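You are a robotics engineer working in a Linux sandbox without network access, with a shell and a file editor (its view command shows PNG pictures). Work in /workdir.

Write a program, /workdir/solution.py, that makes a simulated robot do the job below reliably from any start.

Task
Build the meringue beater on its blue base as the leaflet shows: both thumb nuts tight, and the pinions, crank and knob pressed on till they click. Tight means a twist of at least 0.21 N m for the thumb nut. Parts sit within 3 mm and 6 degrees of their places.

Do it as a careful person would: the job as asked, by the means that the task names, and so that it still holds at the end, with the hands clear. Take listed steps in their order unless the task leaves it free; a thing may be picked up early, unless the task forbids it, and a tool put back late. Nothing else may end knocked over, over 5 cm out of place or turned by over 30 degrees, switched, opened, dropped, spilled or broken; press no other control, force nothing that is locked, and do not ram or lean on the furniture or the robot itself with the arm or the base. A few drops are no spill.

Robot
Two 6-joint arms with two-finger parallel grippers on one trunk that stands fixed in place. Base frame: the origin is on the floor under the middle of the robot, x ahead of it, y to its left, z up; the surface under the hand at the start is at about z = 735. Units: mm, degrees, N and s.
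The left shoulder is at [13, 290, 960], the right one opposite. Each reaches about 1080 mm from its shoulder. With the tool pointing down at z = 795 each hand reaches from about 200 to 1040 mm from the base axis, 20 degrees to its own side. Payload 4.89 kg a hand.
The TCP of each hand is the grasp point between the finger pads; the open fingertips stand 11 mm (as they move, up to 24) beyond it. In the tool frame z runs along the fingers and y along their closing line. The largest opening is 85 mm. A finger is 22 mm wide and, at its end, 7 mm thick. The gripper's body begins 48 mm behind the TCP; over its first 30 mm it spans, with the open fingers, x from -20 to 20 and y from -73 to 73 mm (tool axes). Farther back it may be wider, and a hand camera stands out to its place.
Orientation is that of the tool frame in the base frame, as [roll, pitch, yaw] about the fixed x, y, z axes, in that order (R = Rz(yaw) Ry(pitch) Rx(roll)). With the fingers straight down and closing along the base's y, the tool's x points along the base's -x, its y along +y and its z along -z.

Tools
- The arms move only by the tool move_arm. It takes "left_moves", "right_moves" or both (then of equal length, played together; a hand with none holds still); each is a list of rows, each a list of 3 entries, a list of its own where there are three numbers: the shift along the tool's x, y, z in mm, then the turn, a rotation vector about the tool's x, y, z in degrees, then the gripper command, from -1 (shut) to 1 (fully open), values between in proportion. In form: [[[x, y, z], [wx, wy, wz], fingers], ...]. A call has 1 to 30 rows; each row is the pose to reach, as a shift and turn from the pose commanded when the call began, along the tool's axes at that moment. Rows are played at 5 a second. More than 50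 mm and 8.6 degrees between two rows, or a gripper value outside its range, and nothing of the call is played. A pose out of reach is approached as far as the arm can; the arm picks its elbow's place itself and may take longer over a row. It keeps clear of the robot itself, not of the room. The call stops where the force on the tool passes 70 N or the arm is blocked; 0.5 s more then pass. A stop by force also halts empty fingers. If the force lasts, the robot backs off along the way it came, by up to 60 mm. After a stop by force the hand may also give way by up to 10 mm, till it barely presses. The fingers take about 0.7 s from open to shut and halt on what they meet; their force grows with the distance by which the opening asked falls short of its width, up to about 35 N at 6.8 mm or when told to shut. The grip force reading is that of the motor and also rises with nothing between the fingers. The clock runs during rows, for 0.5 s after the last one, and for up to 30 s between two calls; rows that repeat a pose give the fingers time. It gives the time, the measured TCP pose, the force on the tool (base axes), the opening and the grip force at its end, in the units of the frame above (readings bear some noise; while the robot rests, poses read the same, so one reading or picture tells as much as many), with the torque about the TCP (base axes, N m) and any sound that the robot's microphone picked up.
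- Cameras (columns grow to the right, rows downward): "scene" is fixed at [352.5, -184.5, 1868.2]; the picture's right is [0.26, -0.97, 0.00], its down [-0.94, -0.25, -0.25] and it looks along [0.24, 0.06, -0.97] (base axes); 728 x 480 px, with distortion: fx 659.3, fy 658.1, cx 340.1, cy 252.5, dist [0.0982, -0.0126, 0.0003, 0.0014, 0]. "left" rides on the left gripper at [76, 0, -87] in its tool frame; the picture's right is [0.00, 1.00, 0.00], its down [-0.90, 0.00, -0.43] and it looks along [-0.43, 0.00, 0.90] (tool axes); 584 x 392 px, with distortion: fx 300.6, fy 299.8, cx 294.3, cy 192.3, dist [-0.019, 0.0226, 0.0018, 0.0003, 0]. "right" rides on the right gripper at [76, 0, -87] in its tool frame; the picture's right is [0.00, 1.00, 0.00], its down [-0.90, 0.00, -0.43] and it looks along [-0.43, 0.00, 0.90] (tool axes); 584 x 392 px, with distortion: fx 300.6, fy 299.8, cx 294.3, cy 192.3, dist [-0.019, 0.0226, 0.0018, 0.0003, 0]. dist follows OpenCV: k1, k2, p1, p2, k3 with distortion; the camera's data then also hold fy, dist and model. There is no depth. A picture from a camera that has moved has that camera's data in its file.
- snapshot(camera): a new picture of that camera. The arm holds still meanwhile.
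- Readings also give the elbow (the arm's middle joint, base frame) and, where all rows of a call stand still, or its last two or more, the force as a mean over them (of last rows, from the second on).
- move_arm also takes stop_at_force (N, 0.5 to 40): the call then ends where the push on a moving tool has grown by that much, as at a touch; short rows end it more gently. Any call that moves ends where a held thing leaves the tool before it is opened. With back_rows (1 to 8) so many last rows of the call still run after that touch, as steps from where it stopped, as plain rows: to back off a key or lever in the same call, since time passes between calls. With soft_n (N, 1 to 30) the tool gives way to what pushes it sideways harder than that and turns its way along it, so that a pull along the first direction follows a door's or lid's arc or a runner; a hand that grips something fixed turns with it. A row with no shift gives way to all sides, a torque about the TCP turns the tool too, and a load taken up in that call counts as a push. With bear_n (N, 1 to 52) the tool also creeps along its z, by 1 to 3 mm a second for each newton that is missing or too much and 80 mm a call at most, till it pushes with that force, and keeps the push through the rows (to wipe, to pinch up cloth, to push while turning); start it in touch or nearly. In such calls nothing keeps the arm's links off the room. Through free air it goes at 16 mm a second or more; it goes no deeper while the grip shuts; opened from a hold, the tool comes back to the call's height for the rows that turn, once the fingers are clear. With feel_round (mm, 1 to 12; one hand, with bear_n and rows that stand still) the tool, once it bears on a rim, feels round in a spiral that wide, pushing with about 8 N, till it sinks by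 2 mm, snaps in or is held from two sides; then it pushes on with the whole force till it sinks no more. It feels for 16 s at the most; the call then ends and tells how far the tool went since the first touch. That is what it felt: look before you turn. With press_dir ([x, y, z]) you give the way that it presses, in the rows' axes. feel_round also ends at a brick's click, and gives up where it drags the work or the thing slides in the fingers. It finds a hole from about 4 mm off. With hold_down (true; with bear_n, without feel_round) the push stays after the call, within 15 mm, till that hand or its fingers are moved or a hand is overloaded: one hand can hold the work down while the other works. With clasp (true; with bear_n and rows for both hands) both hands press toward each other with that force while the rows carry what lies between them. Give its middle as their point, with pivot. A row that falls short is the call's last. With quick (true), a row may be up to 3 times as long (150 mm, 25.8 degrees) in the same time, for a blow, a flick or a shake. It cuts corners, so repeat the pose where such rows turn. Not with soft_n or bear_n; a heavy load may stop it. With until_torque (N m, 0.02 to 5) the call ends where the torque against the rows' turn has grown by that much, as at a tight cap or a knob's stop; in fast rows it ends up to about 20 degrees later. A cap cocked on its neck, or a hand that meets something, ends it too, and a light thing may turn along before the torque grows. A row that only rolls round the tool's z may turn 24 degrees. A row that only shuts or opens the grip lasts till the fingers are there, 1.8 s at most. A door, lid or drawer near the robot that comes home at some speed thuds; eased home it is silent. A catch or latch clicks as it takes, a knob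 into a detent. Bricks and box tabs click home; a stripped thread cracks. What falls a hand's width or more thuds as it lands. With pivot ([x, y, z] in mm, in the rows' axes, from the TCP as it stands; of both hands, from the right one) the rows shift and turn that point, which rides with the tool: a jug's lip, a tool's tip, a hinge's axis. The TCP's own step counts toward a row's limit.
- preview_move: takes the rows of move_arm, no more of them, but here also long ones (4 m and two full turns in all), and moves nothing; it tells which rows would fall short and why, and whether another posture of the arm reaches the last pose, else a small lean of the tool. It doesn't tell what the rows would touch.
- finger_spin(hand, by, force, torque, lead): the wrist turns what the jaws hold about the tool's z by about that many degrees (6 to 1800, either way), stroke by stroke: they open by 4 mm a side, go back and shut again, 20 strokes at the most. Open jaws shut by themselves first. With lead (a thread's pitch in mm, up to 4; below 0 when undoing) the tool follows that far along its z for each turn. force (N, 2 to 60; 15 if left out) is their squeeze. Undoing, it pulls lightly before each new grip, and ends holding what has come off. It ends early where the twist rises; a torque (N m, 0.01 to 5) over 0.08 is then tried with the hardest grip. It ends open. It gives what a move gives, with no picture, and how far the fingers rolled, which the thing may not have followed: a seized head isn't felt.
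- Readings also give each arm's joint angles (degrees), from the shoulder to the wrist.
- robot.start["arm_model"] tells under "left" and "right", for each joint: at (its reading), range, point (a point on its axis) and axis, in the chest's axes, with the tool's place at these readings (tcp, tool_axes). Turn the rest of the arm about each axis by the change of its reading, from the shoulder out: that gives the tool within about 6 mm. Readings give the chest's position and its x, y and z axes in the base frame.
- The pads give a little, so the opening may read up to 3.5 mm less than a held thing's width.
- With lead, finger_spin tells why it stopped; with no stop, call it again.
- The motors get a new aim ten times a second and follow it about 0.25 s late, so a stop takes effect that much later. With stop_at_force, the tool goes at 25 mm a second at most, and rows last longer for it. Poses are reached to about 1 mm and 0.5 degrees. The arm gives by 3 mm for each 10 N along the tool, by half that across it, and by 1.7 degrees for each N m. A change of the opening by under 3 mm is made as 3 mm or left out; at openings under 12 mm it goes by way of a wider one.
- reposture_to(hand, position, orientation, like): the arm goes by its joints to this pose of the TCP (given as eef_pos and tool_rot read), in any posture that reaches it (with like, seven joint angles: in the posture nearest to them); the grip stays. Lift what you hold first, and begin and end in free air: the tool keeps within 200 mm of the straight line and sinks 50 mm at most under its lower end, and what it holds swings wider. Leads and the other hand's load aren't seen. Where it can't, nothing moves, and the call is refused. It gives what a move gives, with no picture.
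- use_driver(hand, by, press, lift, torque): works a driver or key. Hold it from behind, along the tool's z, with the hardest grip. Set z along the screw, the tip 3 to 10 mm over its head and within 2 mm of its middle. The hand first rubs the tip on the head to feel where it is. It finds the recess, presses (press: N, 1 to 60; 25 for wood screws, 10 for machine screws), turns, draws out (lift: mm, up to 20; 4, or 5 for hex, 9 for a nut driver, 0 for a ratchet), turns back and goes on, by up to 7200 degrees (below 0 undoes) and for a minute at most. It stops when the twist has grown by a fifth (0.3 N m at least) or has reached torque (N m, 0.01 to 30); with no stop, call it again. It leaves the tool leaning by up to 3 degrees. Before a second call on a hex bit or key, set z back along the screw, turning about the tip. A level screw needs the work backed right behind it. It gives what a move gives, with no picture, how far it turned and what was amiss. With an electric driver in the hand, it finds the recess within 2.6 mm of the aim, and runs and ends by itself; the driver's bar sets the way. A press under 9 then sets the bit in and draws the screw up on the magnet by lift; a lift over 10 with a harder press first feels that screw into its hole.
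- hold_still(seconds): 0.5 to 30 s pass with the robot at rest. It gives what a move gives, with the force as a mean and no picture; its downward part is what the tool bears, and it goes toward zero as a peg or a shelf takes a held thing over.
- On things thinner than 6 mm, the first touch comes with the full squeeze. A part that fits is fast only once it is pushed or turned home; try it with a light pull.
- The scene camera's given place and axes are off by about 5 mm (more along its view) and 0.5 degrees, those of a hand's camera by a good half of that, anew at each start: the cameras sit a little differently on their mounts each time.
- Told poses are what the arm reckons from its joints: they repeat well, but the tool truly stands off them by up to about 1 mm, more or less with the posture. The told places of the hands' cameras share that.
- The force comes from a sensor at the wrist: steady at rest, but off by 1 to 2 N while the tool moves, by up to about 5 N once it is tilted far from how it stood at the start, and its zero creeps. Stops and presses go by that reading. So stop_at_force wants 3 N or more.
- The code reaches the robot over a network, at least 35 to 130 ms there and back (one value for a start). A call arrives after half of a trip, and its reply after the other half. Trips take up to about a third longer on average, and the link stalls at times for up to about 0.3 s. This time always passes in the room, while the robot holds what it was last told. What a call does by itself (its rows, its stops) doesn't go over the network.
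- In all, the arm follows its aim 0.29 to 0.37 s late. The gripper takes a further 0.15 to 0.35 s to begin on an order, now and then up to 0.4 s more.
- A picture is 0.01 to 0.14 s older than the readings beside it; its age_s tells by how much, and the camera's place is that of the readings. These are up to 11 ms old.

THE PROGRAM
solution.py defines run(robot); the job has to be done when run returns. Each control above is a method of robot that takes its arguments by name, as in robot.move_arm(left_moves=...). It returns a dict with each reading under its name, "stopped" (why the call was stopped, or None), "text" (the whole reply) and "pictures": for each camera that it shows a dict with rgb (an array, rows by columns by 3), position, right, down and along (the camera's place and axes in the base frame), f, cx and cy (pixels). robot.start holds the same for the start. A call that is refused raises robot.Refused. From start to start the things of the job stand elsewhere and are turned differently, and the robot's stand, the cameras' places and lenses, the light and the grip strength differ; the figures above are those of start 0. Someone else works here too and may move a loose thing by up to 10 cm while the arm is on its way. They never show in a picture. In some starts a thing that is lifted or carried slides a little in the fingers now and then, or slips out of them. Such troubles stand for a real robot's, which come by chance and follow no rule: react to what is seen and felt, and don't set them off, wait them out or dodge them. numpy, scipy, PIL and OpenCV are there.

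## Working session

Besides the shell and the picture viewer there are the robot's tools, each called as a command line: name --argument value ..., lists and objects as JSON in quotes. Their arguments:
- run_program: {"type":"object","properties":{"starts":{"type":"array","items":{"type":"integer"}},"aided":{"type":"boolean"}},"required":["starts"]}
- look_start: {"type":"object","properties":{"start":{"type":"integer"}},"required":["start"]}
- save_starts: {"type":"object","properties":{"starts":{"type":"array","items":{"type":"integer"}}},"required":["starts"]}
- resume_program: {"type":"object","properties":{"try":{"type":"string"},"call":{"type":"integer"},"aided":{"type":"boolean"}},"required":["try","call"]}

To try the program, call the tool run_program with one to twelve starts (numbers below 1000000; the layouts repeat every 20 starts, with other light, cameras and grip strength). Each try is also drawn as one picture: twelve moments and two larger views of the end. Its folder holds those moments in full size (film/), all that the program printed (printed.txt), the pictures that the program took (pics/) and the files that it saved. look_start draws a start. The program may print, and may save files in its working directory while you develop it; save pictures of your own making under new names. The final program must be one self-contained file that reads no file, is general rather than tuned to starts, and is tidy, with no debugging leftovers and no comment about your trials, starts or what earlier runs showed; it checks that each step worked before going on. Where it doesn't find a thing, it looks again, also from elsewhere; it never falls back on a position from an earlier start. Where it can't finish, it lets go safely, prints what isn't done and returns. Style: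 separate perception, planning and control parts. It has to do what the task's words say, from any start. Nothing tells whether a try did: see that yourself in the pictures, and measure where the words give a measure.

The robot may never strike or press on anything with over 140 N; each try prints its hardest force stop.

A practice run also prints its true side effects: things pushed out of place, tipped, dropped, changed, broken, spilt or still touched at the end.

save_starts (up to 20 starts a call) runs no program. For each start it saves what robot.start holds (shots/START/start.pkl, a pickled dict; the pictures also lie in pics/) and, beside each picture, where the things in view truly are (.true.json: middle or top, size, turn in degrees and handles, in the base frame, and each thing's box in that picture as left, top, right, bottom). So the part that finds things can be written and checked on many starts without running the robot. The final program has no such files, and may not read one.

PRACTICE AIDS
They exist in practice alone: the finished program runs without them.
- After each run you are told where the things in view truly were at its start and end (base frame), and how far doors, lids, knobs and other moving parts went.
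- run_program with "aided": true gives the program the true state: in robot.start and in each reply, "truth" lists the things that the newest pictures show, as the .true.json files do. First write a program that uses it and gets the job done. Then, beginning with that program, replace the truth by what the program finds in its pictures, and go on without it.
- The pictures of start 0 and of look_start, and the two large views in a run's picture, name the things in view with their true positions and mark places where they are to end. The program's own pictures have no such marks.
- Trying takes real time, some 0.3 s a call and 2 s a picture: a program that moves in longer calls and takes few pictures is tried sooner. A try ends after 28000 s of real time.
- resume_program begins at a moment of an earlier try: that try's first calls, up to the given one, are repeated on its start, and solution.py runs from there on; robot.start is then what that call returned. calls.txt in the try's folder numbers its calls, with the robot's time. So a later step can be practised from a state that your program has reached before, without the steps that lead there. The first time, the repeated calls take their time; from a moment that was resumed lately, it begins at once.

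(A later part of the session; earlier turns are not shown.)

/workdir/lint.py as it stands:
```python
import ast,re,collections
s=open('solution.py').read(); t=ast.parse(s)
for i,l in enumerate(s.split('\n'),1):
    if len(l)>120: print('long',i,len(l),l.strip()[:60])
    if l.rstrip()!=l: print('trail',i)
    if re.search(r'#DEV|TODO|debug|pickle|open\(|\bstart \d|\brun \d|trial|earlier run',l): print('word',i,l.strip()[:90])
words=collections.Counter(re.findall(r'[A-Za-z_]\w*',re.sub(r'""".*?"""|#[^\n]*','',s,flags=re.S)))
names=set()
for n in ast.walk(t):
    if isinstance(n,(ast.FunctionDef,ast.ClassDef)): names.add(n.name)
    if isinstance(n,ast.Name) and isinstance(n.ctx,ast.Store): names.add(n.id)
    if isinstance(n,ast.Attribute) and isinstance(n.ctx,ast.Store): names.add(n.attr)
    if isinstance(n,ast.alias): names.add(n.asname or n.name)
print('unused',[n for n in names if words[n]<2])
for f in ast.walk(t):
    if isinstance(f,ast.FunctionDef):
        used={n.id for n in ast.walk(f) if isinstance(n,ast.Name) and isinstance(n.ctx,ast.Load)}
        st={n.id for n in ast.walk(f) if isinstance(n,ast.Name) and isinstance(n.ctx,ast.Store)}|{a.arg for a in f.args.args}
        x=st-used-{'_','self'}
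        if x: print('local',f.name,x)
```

View /workdir/tmp/a.png

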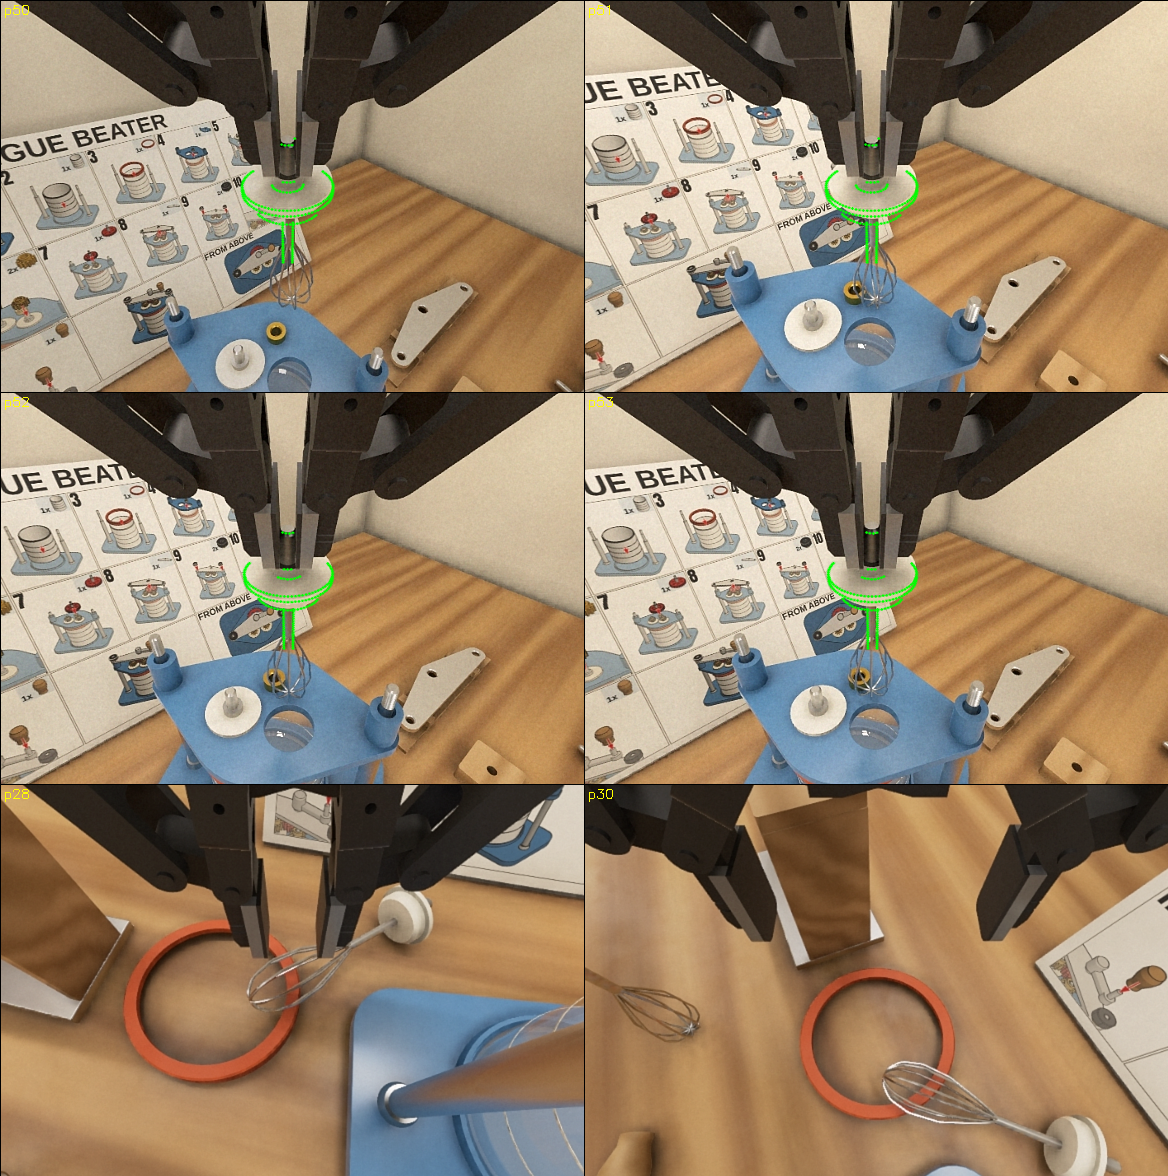

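```bash
cd /workdir && cmp solution.py tmp/final_c.py && python3 lint.py; wc -l solution.py
```

```text
unused ['__call__']
2670 solution.py
```

run_program --starts '[332,333,334,335,336,337,338,339,340,341,342,343]'

```text
start 332: the program ran to its end; ended at 1380 s after 471 calls; force stops 0; side effects: none; picture: runs/044_start332/film.png
truly, at the start (base frame, mm): beater base middle [682.0, -56.0, 829.0], turned -87.0 degrees; beater jar middle [468.0, 53.0, 791.0], turned 98.0 degrees; jar seal middle [744.0, 152.0, 741.0], turned -102.0 degrees; gear deck middle [738.0, -295.0, 752.0], turned -94.0 degrees; beater whisk middle [464.0, 276.0, 805.0], turned -80.0 degrees; beater whisk middle [667.0, 190.0, 805.0], turned 107.0 degrees; red drive gear middle [401.0, -253.0, 763.0], turned -173.0 degrees; gear bridge middle [614.0, -290.0, 754.0], turned -93.0 degrees; brass pinion middle [788.0, -83.0, 743.0], turned -123.0 degrees; brass pinion middle [512.0, -83.0, 743.0], turned 50.0 degrees; thumb nut middle [559.0, 54.0, 743.0], turned -89.0 degrees; thumb nut middle [380.0, -92.0, 743.0], turned 124.0 degrees; beater crank middle [478.0, -317.0, 744.0], turned 7.0 degrees; wooden crank knob middle [484.0, 402.0, 746.0], turned 22.0 degrees; whisk rack middle [685.0, 305.0, 800.0], turned -90.0 degrees; bridge rest middle [609.0, -290.0, 743.0], turned -93.0 degrees
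truly, at the end (base frame, mm): beater base middle [682.0, -56.0, 829.0], turned -87.0 degrees; beater jar middle [681.0, -56.0, 806.0], turned 86.0 degrees; jar seal middle [681.0, -56.0, 860.0], turned 177.0 degrees; gear deck middle [682.0, -56.0, 884.0], turned -87.0 degrees; beater whisk middle [670.0, -36.0, 829.0], turned -61.0 degrees; beater whisk middle [671.0, -77.0, 829.0], turned 94.0 degrees; red drive gear middle [702.0, -55.0, 897.0], turned -117.0 degrees; gear bridge middle [694.0, -55.0, 904.0], turned -87.0 degrees; brass pinion middle [671.0, -77.0, 891.0], turned 178.0 degrees; brass pinion middle [670.0, -36.0, 891.0], turned 13.0 degrees; thumb nut middle [686.0, -138.0, 915.0], turned -1.0 degrees; thumb nut middle [677.0, 26.0, 915.0], turned 81.0 degrees; beater crank middle [703.0, -79.0, 924.0], turned -86.0 degrees; wooden crank knob middle [705.0, -104.0, 937.0], turned 136.0 degrees
Trouble: the knob cannot be taken that way.
The beater is built.

start 333: the program ran to its end; ended at 1395 s after 496 calls; force stops 0; side effects: none; picture: runs/044_start333/film.png
truly, at the start (base frame, mm): beater base middle [844.0, -87.0, 829.0], turned 174.0 degrees; beater jar middle [716.0, 113.0, 791.0], turned 116.0 degrees; jar seal middle [895.0, 135.0, 741.0], turned -87.0 degrees; gear deck middle [890.0, -285.0, 752.0], turned -90.0 degrees; beater whisk middle [612.0, 213.0, 805.0], turned 105.0 degrees; beater whisk middle [881.0, 87.0, 752.0], turned -25.0 degrees; red drive gear middle [746.0, -486.0, 763.0], turned 152.0 degrees; gear bridge middle [770.0, -297.0, 754.0], turned -82.0 degrees; brass pinion middle [909.0, 43.0, 743.0], turned 84.0 degrees; brass pinion middle [639.0, -89.0, 743.0], turned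 -144.0 degrees; thumb nut middle [663.0, -29.0, 743.0], turned -23.0 degrees; thumb nut middle [652.0, -301.0, 743.0], turned 151.0 degrees; beater crank middle [533.0, -125.0, 744.0], turned -104.0 degrees; wooden crank knob middle [714.0, 340.0, 746.0], turned -16.0 degrees; gear block middle [687.0, -225.0, 744.0], turned -90.0 degrees; bridge rest middle [765.0, -298.0, 743.0], turned -82.0 degrees
truly, at the end (base frame, mm): beater base middle [800.0, -93.0, 829.0], turned 180.0 degrees; beater jar middle [800.0, -92.0, 806.0], turned 134.0 degrees; jar seal middle [800.0, -92.0, 860.0], turned -159.0 degrees; gear deck middle [800.0, -92.0, 884.0], turned 180.0 degrees; beater whisk middle [821.0, -81.0, 829.0], turned 130.0 degrees; beater whisk middle [779.0, -81.0, 829.0], turned 60.0 degrees; red drive gear middle [799.0, -112.0, 897.0], turned 164.0 degrees; gear bridge middle [800.0, -104.0, 904.0], turned 180.0 degrees; brass pinion middle [779.0, -81.0, 891.0], turned 73.0 degrees; brass pinion middle [821.0, -81.0, 891.0], turned -173.0 degrees; thumb nut middle [718.0, -92.0, 915.0], turned -43.0 degrees; thumb nut middle [882.0, -93.0, 915.0], turned 95.0 degrees; beater crank middle [775.0, -112.0, 924.0], turned 179.0 degrees; wooden crank knob middle [750.0, -111.0, 936.0], turned 88.0 degrees
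The beater is built.

start 334: the program ran to its end; ended at 1596 s after 575 calls; force stops 0; side effects: none; picture: runs/044_start334/film.png
truly, at the start (base frame, mm): beater base middle [577.0, -109.0, 829.0], turned 162.0 degrees; beater jar middle [631.0, 69.0, 791.0], turned -100.0 degrees; jar seal middle [784.0, 74.0, 741.0], turned -72.0 degrees; gear deck middle [791.0, -269.0, 752.0], turned -95.0 degrees; beater whisk middle [751.0, 28.0, 755.0], turned 166.0 degrees; beater whisk middle [528.0, 154.0, 805.0], turned 73.0 degrees; red drive gear middle [674.0, -501.0, 763.0], turned 167.0 degrees; gear bridge middle [681.0, -331.0, 754.0], turned -93.0 degrees; brass pinion middle [786.0, -36.0, 743.0], turned 14.0 degrees; brass pinion middle [472.0, -341.0, 743.0], turned 158.0 degrees; thumb nut middle [516.0, -235.0, 743.0], turned -4.0 degrees; thumb nut middle [520.0, 61.0, 743.0], turned -176.0 degrees; beater crank middle [538.0, -350.0, 744.0], turned 179.0 degrees; wooden crank knob middle [706.0, 377.0, 746.0], turned 144.0 degrees; gear block middle [587.0, -275.0, 744.0], turned -90.0 degrees; bridge rest middle [676.0, -331.0, 743.0], turned -93.0 degrees
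truly, at the end (base frame, mm): beater base middle [577.0, -109.0, 829.0], turned 162.0 degrees; beater jar middle [577.0, -108.0, 806.0], turned -101.0 degrees; jar seal middle [577.0, -108.0, 860.0], turned -102.0 degrees; gear deck middle [577.0, -109.0, 884.0], turned 162.0 degrees; beater whisk middle [561.0, -92.0, 829.0], turned -33.0 degrees; beater whisk middle [601.0, -105.0, 829.0], turned 101.0 degrees; red drive gear middle [570.0, -127.0, 897.0], turned -108.0 degrees; gear bridge middle [573.0, -120.0, 904.0], turned 162.0 degrees; brass pinion middle [601.0, -105.0, 891.0], turned -6.0 degrees; brass pinion middle [561.0, -92.0, 891.0], turned -179.0 degrees; thumb nut middle [499.0, -83.0, 915.0], turned 21.0 degrees; thumb nut middle [655.0, -134.0, 915.0], turned -169.0 degrees; beater crank middle [547.0, -120.0, 923.0], turned 163.0 degrees; wooden crank knob middle [522.0, -112.0, 935.0], turned -24.0 degrees
Trouble: the deck slipped out of the fingers.
Trouble: the fingers met something on their way in.
Trouble: the knob slipped out of the fingers.
The beater is built.

start 335: the program ran to its end; ended at 1432 s after 505 calls; force stops 0; side effects: none; picture: runs/044_start335/film.png
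truly, at the start (base frame, mm): beater base middle [769.0, -29.0, 829.0], turned -94.0 degrees; beater jar middle [649.0, 158.0, 791.0], turned 174.0 degrees; jar seal middle [783.0, 156.0, 741.0], turned -92.0 degrees; gear deck middle [839.0, -299.0, 752.0], turned -90.0 degrees; beater whisk middle [766.0, 136.0, 805.0], turned -105.0 degrees; beater whisk middle [644.0, 351.0, 805.0], turned -155.0 degrees; red drive gear middle [650.0, -96.0, 763.0], turned -8.0 degrees; gear bridge middle [734.0, -278.0, 754.0], turned -90.0 degrees; brass pinion middle [709.0, 268.0, 743.0], turned 145.0 degrees; brass pinion middle [437.0, 118.0, 743.0], turned -90.0 degrees; thumb nut middle [662.0, -283.0, 743.0], turned -26.0 degrees; thumb nut middle [515.0, 157.0, 743.0], turned 127.0 degrees; beater crank middle [604.0, -383.0, 744.0], turned -129.0 degrees; wooden crank knob middle [660.0, -28.0, 746.0], turned 96.0 degrees; gear block middle [637.0, -225.0, 744.0], turned -90.0 degrees; whisk rack middle [785.0, 305.0, 800.0], turned -90.0 degrees
truly, at the end (base frame, mm): beater base middle [769.0, -29.0, 829.0], turned -94.0 degrees; beater jar middle [770.0, -30.0, 806.0], turned 156.0 degrees; gear deck middle [769.0, -29.0, 884.0], turned -94.0 degrees; beater whisk middle [756.0, -48.0, 829.0], turned -151.0 degrees; beater whisk middle [759.0, -7.0, 829.0], turned 164.0 degrees; red drive gear middle [789.0, -31.0, 897.0], turned -80.0 degrees; gear bridge middle [781.0, -30.0, 904.0], turned -94.0 degrees; brass pinion middle [756.0, -48.0, 891.0], turned 148.0 degrees; brass pinion middle [759.0, -7.0, 891.0], turned -139.0 degrees; thumb nut middle [763.0, -111.0, 915.0], turned 97.0 degrees; thumb nut middle [775.0, 53.0, 915.0], turned 50.0 degrees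; beater crank middle [788.0, -55.0, 924.0], turned -94.0 degrees; wooden crank knob middle [786.0, -80.0, 936.0], turned -141.0 degrees
Trouble: the fingers met something on their way in.
The beater is built.

start 336: the program ran to its end; ended at 1352 s after 473 calls; force stops 0; side effects: none; picture: runs/044_start336/film.png
truly, at the start (base frame, mm): beater base middle [775.0, -82.0, 829.0], turned -90.0 degrees; beater jar middle [462.0, -72.0, 791.0], turned 98.0 degrees; jar seal middle [744.0, 105.0, 741.0], turned 101.0 degrees; gear deck middle [847.0, -301.0, 752.0], turned -87.0 degrees; beater whisk middle [755.0, 370.0, 805.0], turned 116.0 degrees; beater whisk middle [803.0, 72.0, 805.0], turned 129.0 degrees; red drive gear middle [628.0, -182.0, 763.0], turned 23.0 degrees; gear bridge middle [727.0, -366.0, 754.0], turned -84.0 degrees; brass pinion middle [606.0, 1.0, 743.0], turned -4.0 degrees; brass pinion middle [566.0, -64.0, 743.0], turned 117.0 degrees; thumb nut middle [596.0, -385.0, 743.0], turned 66.0 degrees; thumb nut middle [885.0, -31.0, 743.0], turned -139.0 degrees; beater crank middle [492.0, -310.0, 744.0], turned 94.0 degrees; wooden crank knob middle [599.0, 172.0, 746.0], turned 35.0 degrees; bridge rest middle [722.0, -366.0, 743.0], turned -84.0 degrees; gear block middle [637.0, -275.0, 744.0], turned -90.0 degrees
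truly, at the end (base frame, mm): beater base middle [775.0, -82.0, 829.0], turned -90.0 degrees; beater jar middle [775.0, -81.0, 806.0], turned 100.0 degrees; jar seal middle [775.0, -81.0, 861.0], turned 103.0 degrees; gear deck middle [775.0, -82.0, 884.0], turned -90.0 degrees; beater whisk middle [763.0, -62.0, 829.0], turned 30.0 degrees; beater whisk middle [763.0, -103.0, 829.0], turned 121.0 degrees; red drive gear middle [795.0, -82.0, 897.0], turned -31.0 degrees; gear bridge middle [787.0, -81.0, 904.0], turned -90.0 degrees; brass pinion middle [763.0, -103.0, 891.0], turned 23.0 degrees; brass pinion middle [763.0, -62.0, 891.0], turned 75.0 degrees; thumb nut middle [775.0, 0.0, 915.0], turned 99.0 degrees; thumb nut middle [775.0, -164.0, 915.0], turned -151.0 degrees; beater crank middle [795.0, -105.0, 924.0], turned -91.0 degrees; wooden crank knob middle [794.0, -130.0, 938.0], turned -92.0 degrees
The beater is built.

start 337: the program ran to its end; ended at 2091 s after 868 calls; force stops 0; side effects: none; picture: runs/044_start337/film.png
truly, at the start (base frame, mm): beater base middle [755.0, -39.0, 829.0], turned -88.0 degrees; beater jar middle [464.0, 4.0, 791.0], turned 93.0 degrees; jar seal middle [800.0, 146.0, 741.0], turned -86.0 degrees; gear deck middle [791.0, -263.0, 752.0], turned -87.0 degrees; beater whisk middle [537.0, 238.0, 805.0], turned -7.0 degrees; beater whisk middle [803.0, 167.0, 805.0], turned -180.0 degrees; red drive gear middle [465.0, -282.0, 763.0], turned 78.0 degrees; gear bridge middle [672.0, -310.0, 754.0], turned -83.0 degrees; brass pinion middle [599.0, 17.0, 743.0], turned 94.0 degrees; brass pinion middle [456.0, 113.0, 743.0], turned 134.0 degrees; thumb nut middle [630.0,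 74.0, 743.0], turned -6.0 degrees; thumb nut middle [550.0, -134.0, 743.0], turned -26.0 degrees; beater crank middle [677.0, -496.0, 744.0], turned -63.0 degrees; wooden crank knob middle [630.0, 316.0, 746.0], turned 131.0 degrees; whisk rack middle [735.0, 305.0, 800.0], turned -90.0 degrees; gear block middle [587.0, -225.0, 744.0], turned -90.0 degrees
truly, at the end (base frame, mm): beater base middle [755.0, -39.0, 829.0], turned -88.0 degrees; beater jar middle [755.0, -39.0, 806.0], turned 96.0 degrees; jar seal middle [755.0, -38.0, 860.0], turned 81.0 degrees; gear deck middle [756.0, -39.0, 884.0], turned -88.0 degrees; beater whisk middle [743.0, -18.0, 829.0], turned -34.0 degrees; beater whisk middle [745.0, -60.0, 829.0], turned -158.0 degrees; red drive gear middle [775.0, -38.0, 897.0], turned 136.0 degrees; gear bridge middle [767.0, -38.0, 904.0], turned -88.0 degrees; brass pinion middle [745.0, -60.0, 891.0], turned 92.0 degrees; brass pinion middle [743.0, -18.0, 891.0], turned 125.0 degrees; thumb nut middle [758.0, -121.0, 915.0], turned 86.0 degrees; thumb nut middle [752.0, 43.0, 915.0], turned -157.0 degrees; beater crank middle [776.0, -62.0, 924.0], turned -88.0 degrees; wooden crank knob middle [777.0, -87.0, 937.0], turned 117.0 degrees
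Trouble: the crank slipped out of the fingers.
Trouble: the knob slipped out of the fingers.
Trouble: the knob does not go in.
Trouble: the knob does not go in.
Trouble: the knob does not go in.
Trouble: the knob slipped out of the fingers.
The beater is built.

start 338: the program ran to its end; ended at 1435 s after 514 calls; force stops 0; side effects: none; picture: runs/044_start338/film.png
truly, at the start (base frame, mm): beater base middle [850.0, -40.0, 829.0], turned -100.0 degrees; beater jar middle [710.0, 199.0, 791.0], turned 101.0 degrees; jar seal middle [846.0, 160.0, 741.0], turned -87.0 degrees; gear deck middle [880.0, -294.0, 752.0], turned -91.0 degrees; beater whisk middle [604.0, 161.0, 805.0], turned 77.0 degrees; beater whisk middle [691.0, 325.0, 805.0], turned -45.0 degrees; red drive gear middle [584.0, -9.0, 763.0], turned -175.0 degrees; gear bridge middle [781.0, -290.0, 754.0], turned -90.0 degrees; brass pinion middle [691.0, -113.0, 743.0], turned -98.0 degrees; brass pinion middle [586.0, -325.0, 743.0], turned -105.0 degrees; thumb nut middle [576.0, -180.0, 743.0], turned -67.0 degrees; thumb nut middle [570.0, -265.0, 743.0], turned 178.0 degrees; beater crank middle [798.0, -490.0, 744.0], turned -28.0 degrees; wooden crank knob middle [656.0, 54.0, 746.0], turned 5.0 degrees; gear block middle [687.0, -225.0, 744.0], turned -90.0 degrees; bridge rest middle [775.0, -290.0, 743.0], turned -90.0 degrees
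truly, at the end (base frame, mm): beater base middle [828.0, -45.0, 829.0], turned -101.0 degrees; beater jar middle [829.0, -45.0, 806.0], turned -33.0 degrees; gear deck middle [829.0, -45.0, 884.0], turned -101.0 degrees; beater whisk middle [821.0, -22.0, 829.0], turned 39.0 degrees; beater whisk middle [813.0, -63.0, 829.0], turned -36.0 degrees; red drive gear middle [848.0, -49.0, 897.0], turned 139.0 degrees; gear bridge middle [840.0, -47.0, 904.0], turned -101.0 degrees; brass pinion middle [813.0, -63.0, 891.0], turned -43.0 degrees; brass pinion middle [821.0, -22.0, 891.0], turned 60.0 degrees; thumb nut middle [844.0, 35.0, 915.0], turned -57.0 degrees; thumb nut middle [813.0, -126.0, 915.0], turned -127.0 degrees; beater crank middle [844.0, -73.0, 924.0], turned -101.0 degrees; wooden crank knob middle [839.0, -98.0, 936.0], turned -85.0 degrees
The beater is built.

start 339: the program ran to its end; ended at 1327 s after 477 calls; force stops 0; side effects: none; picture: runs/044_start339/film.png
truly, at the start (base frame, mm): beater base middle [690.0, -52.0, 829.0], turned -94.0 degrees; beater jar middle [451.0, 226.0, 791.0], turned -159.0 degrees; jar seal middle [699.0, 144.0, 741.0], turned -104.0 degrees; gear deck middle [779.0, -391.0, 752.0], turned -110.0 degrees; beater whisk middle [590.0, 197.0, 805.0], turned -174.0 degrees; beater whisk middle [461.0, 69.0, 805.0], turned -159.0 degrees; red drive gear middle [443.0, -375.0, 763.0], turned -177.0 degrees; gear bridge middle [627.0, -308.0, 754.0], turned -79.0 degrees; brass pinion middle [565.0, 93.0, 743.0], turned -110.0 degrees; brass pinion middle [539.0, -114.0, 743.0], turned -161.0 degrees; thumb nut middle [391.0, -107.0, 743.0], turned 100.0 degrees; thumb nut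 middle [486.0, -64.0, 743.0], turned -169.0 degrees; beater crank middle [443.0, -265.0, 744.0], turned -46.0 degrees; wooden crank knob middle [544.0, 26.0, 746.0], turned 104.0 degrees; whisk rack middle [685.0, 305.0, 800.0], turned -90.0 degrees; gear block middle [537.0, -225.0, 744.0], turned -90.0 degrees
truly, at the end (base frame, mm): beater base middle [690.0, -52.0, 829.0], turned -95.0 degrees; beater jar middle [691.0, -53.0, 806.0], turned 172.0 degrees; jar seal middle [691.0, -53.0, 860.0], turned 29.0 degrees; gear deck middle [691.0, -52.0, 884.0], turned -95.0 degrees; beater whisk middle [677.0, -72.0, 829.0], turned 67.0 degrees; beater whisk middle [681.0, -30.0, 829.0], turned -163.0 degrees; red drive gear middle [710.0, -54.0, 897.0], turned -110.0 degrees; gear bridge middle [701.0, -53.0, 904.0], turned -95.0 degrees; brass pinion middle [677.0, -72.0, 891.0], turned -144.0 degrees; brass pinion middle [681.0, -30.0, 891.0], turned -117.0 degrees; thumb nut middle [697.0, 29.0, 915.0], turned 44.0 degrees; thumb nut middle [684.0, -134.0, 915.0], turned -154.0 degrees; beater crank middle [708.0, -78.0, 924.0], turned -93.0 degrees; wooden crank knob middle [706.0, -104.0, 936.0], turned -171.0 degrees
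The beater is built.

start 340: the program ran to its end; ended at 1610 s after 557 calls; force stops 0; side effects: none; picture: runs/044_start340/film.png
truly, at the start (base frame, mm): beater base middle [681.0, -56.0, 829.0], turned -89.0 degrees; beater jar middle [477.0, 150.0, 791.0], turned 88.0 degrees; jar seal middle [720.0, 151.0, 741.0], turned -96.0 degrees; gear deck middle [731.0, -306.0, 752.0], turned -93.0 degrees; beater whisk middle [577.0, 204.0, 752.0], turned -123.0 degrees; beater whisk middle [784.0, 182.0, 805.0], turned -165.0 degrees; red drive gear middle [525.0, -447.0, 763.0], turned 151.0 degrees; gear bridge middle [615.0, -304.0, 754.0], turned -90.0 degrees; brass pinion middle [578.0, 68.0, 743.0], turned 165.0 degrees; brass pinion middle [565.0, -131.0, 743.0], turned 48.0 degrees; thumb nut middle [572.0, 160.0, 743.0], turned -10.0 degrees; thumb nut middle [521.0, -8.0, 743.0], turned 145.0 degrees; beater crank middle [410.0, -201.0, 744.0], turned 50.0 degrees; wooden crank knob middle [816.0, 394.0, 746.0], turned -92.0 degrees; bridge rest middle [609.0, -304.0, 743.0], turned -90.0 degrees; gear block middle [537.0, -225.0, 744.0], turned -90.0 degrees
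truly, at the end (base frame, mm): beater base middle [681.0, -56.0, 829.0], turned -89.0 degrees; beater jar middle [681.0, -56.0, 806.0], turned 30.0 degrees; jar seal middle [681.0, -56.0, 860.0], turned -134.0 degrees; gear deck middle [681.0, -56.0, 884.0], turned -89.0 degrees; beater whisk middle [670.0, -77.0, 829.0], turned -60.0 degrees; beater whisk middle [669.0, -35.0, 829.0], turned -176.0 degrees; red drive gear middle [701.0, -56.0, 897.0], turned 164.0 degrees; gear bridge middle [692.0, -55.0, 904.0], turned -89.0 degrees; brass pinion middle [669.0, -35.0, 891.0], turned 141.0 degrees; brass pinion middle [670.0, -77.0, 891.0], turned 25.0 degrees; thumb nut middle [679.0, 26.0, 915.0], turned -24.0 degrees; thumb nut middle [682.0, -138.0, 915.0], turned -166.0 degrees; beater crank middle [701.0, -79.0, 924.0], turned -89.0 degrees; wooden crank knob middle [701.0, -104.0, 938.0], turned -178.0 degrees
Trouble: the fingers missed the jar.
The beater is built.

start 341: the program ran to its end; ended at 1466 s after 506 calls; force stops 0; side effects: none; picture: runs/044_start341/film.png
truly, at the start (base frame, mm): beater base middle [760.0, -109.0, 829.0], turned -90.0 degrees; beater jar middle [588.0, 114.0, 791.0], turned 51.0 degrees; jar seal middle [673.0, 345.0, 741.0], turned 0.0 degrees; gear deck middle [845.0, -336.0, 752.0], turned -87.0 degrees; beater whisk middle [901.0, 261.0, 805.0], turned 164.0 degrees; beater whisk middle [721.0, 367.0, 753.0], turned -66.0 degrees; red drive gear middle [556.0, -163.0, 763.0], turned -175.0 degrees; gear bridge middle [731.0, -340.0, 754.0], turned -90.0 degrees; brass pinion middle [655.0, -335.0, 743.0], turned 164.0 degrees; brass pinion middle [548.0, -66.0, 743.0], turned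 -99.0 degrees; thumb nut middle [872.0, -55.0, 743.0], turned 76.0 degrees; thumb nut middle [561.0, -284.0, 743.0], turned 29.0 degrees; beater crank middle [487.0, -275.0, 744.0], turned -76.0 degrees; wooden crank knob middle [840.0, 58.0, 746.0], turned 135.0 degrees; bridge rest middle [725.0, -340.0, 743.0], turned -90.0 degrees; gear block middle [637.0, -275.0, 744.0], turned -90.0 degrees
truly, at the end (base frame, mm): beater base middle [760.0, -109.0, 829.0], turned -89.0 degrees; beater jar middle [760.0, -110.0, 806.0], turned 25.0 degrees; jar seal middle [760.0, -110.0, 860.0], turned -12.0 degrees; gear deck middle [760.0, -109.0, 884.0], turned -89.0 degrees; beater whisk middle [748.0, -89.0, 829.0], turned 162.0 degrees; beater whisk middle [749.0, -131.0, 829.0], turned 153.0 degrees; red drive gear middle [780.0, -109.0, 897.0], turned 167.0 degrees; gear bridge middle [772.0, -109.0, 904.0], turned -89.0 degrees; brass pinion middle [749.0, -131.0, 891.0], turned -86.0 degrees; brass pinion middle [748.0, -89.0, 891.0], turned -16.0 degrees; thumb nut middle [761.0, -191.0, 915.0], turned -25.0 degrees; thumb nut middle [759.0, -27.0, 915.0], turned 6.0 degrees; beater crank middle [781.0, -132.0, 924.0], turned -87.0 degrees; wooden crank knob middle [782.0, -157.0, 938.0], turned -150.0 degrees
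The beater is built.

start 342: the program ran to its end; ended at 1304 s after 450 calls; force stops 0; side effects: none; picture: runs/044_start342/film.png
truly, at the start (base frame, mm): beater base middle [823.0, -26.0, 829.0], turned -89.0 degrees; beater jar middle [716.0, 166.0, 791.0], turned -84.0 degrees; jar seal middle [887.0, 164.0, 741.0], turned -93.0 degrees; gear deck middle [890.0, -285.0, 752.0], turned -90.0 degrees; beater whisk middle [923.0, 236.0, 805.0], turned -117.0 degrees; beater whisk middle [733.0, 262.0, 805.0], turned -87.0 degrees; red drive gear middle [607.0, -424.0, 763.0], turned 162.0 degrees; gear bridge middle [774.0, -271.0, 754.0], turned -78.0 degrees; brass pinion middle [555.0, 75.0, 743.0], turned -98.0 degrees; brass pinion middle [710.0, 67.0, 743.0], turned 72.0 degrees; thumb nut middle [616.0, 8.0, 743.0], turned 83.0 degrees; thumb nut middle [694.0, -81.0, 743.0], turned 106.0 degrees; beater crank middle [594.0, -49.0, 744.0], turned -158.0 degrees; wooden crank knob middle [497.0, 185.0, 746.0], turned -154.0 degrees; whisk rack middle [835.0, 305.0, 800.0], turned -90.0 degrees; gear block middle [687.0, -225.0, 744.0], turned -90.0 degrees
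truly, at the end (base frame, mm): beater base middle [822.0, -26.0, 829.0], turned -89.0 degrees; beater jar middle [822.0, -26.0, 806.0], turned -110.0 degrees; jar seal middle [822.0, -26.0, 860.0], turned -178.0 degrees; gear deck middle [823.0, -26.0, 884.0], turned -89.0 degrees; beater whisk middle [812.0, -47.0, 829.0], turned -164.0 degrees; beater whisk middle [811.0, -5.0, 829.0], turned -95.0 degrees; red drive gear middle [843.0, -26.0, 897.0], turned -179.0 degrees; gear bridge middle [834.0, -25.0, 904.0], turned -89.0 degrees; brass pinion middle [811.0, -5.0, 891.0], turned -90.0 degrees; brass pinion middle [812.0, -47.0, 891.0], turned 118.0 degrees; thumb nut middle [821.0, 56.0, 915.0], turned 130.0 degrees; thumb nut middle [824.0, -108.0, 915.0], turned -167.0 degrees; beater crank middle [843.0, -49.0, 924.0], turned -89.0 degrees; wooden crank knob middle [843.0, -75.0, 937.0], turned 149.0 degrees
The beater is built.

start 343: the program ran to its end; ended at 1385 s after 500 calls; force stops 0; side effects: none; picture: runs/044_start343/film.png
truly, at the start (base frame, mm): beater base middle [679.0, -57.0, 829.0], turned -90.0 degrees; beater jar middle [547.0, 396.0, 791.0], turned 25.0 degrees; jar seal middle [693.0, 143.0, 741.0], turned -105.0 degrees; gear deck middle [739.0, -307.0, 752.0], turned -95.0 degrees; beater whisk middle [771.0, 184.0, 805.0], turned -127.0 degrees; beater whisk middle [785.0, 18.0, 805.0], turned 3.0 degrees; red drive gear middle [451.0, -176.0, 763.0], turned 151.0 degrees; gear bridge middle [631.0, -290.0, 754.0], turned -90.0 degrees; brass pinion middle [451.0, -100.0, 743.0], turned 104.0 degrees; brass pinion middle [499.0, 189.0, 743.0], turned -110.0 degrees; thumb nut middle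 [555.0, -360.0, 743.0], turned 159.0 degrees; thumb nut middle [543.0, -21.0, 743.0], turned 30.0 degrees; beater crank middle [453.0, -278.0, 744.0], turned 41.0 degrees; wooden crank knob middle [328.0, 49.0, 746.0], turned 116.0 degrees; bridge rest middle [625.0, -290.0, 743.0], turned -90.0 degrees; gear block middle [537.0, -225.0, 744.0], turned -90.0 degrees
truly, at the end (base frame, mm): beater base middle [679.0, -57.0, 829.0], turned -90.0 degrees; beater jar middle [679.0, -57.0, 806.0], turned -34.0 degrees; jar seal middle [678.0, -57.0, 860.0], turned -114.0 degrees; gear deck middle [679.0, -57.0, 884.0], turned -90.0 degrees; beater whisk middle [667.0, -36.0, 829.0], turned -107.0 degrees; beater whisk middle [667.0, -77.0, 829.0], turned 47.0 degrees; red drive gear middle [698.0, -57.0, 897.0], turned 180.0 degrees; gear bridge middle [690.0, -57.0, 904.0], turned -90.0 degrees; brass pinion middle [667.0, -77.0, 891.0], turned 45.0 degrees; brass pinion middle [667.0, -36.0, 891.0], turned -170.0 degrees; thumb nut middle [679.0, 25.0, 915.0], turned -179.0 degrees; thumb nut middle [679.0, -139.0, 915.0], turned 81.0 degrees; beater crank middle [698.0, -82.0, 924.0], turned -90.0 degrees; wooden crank knob middle [698.0, -107.0, 936.0], turned -164.0 degrees
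Trouble: the deck has moved.
The beater is built.
```

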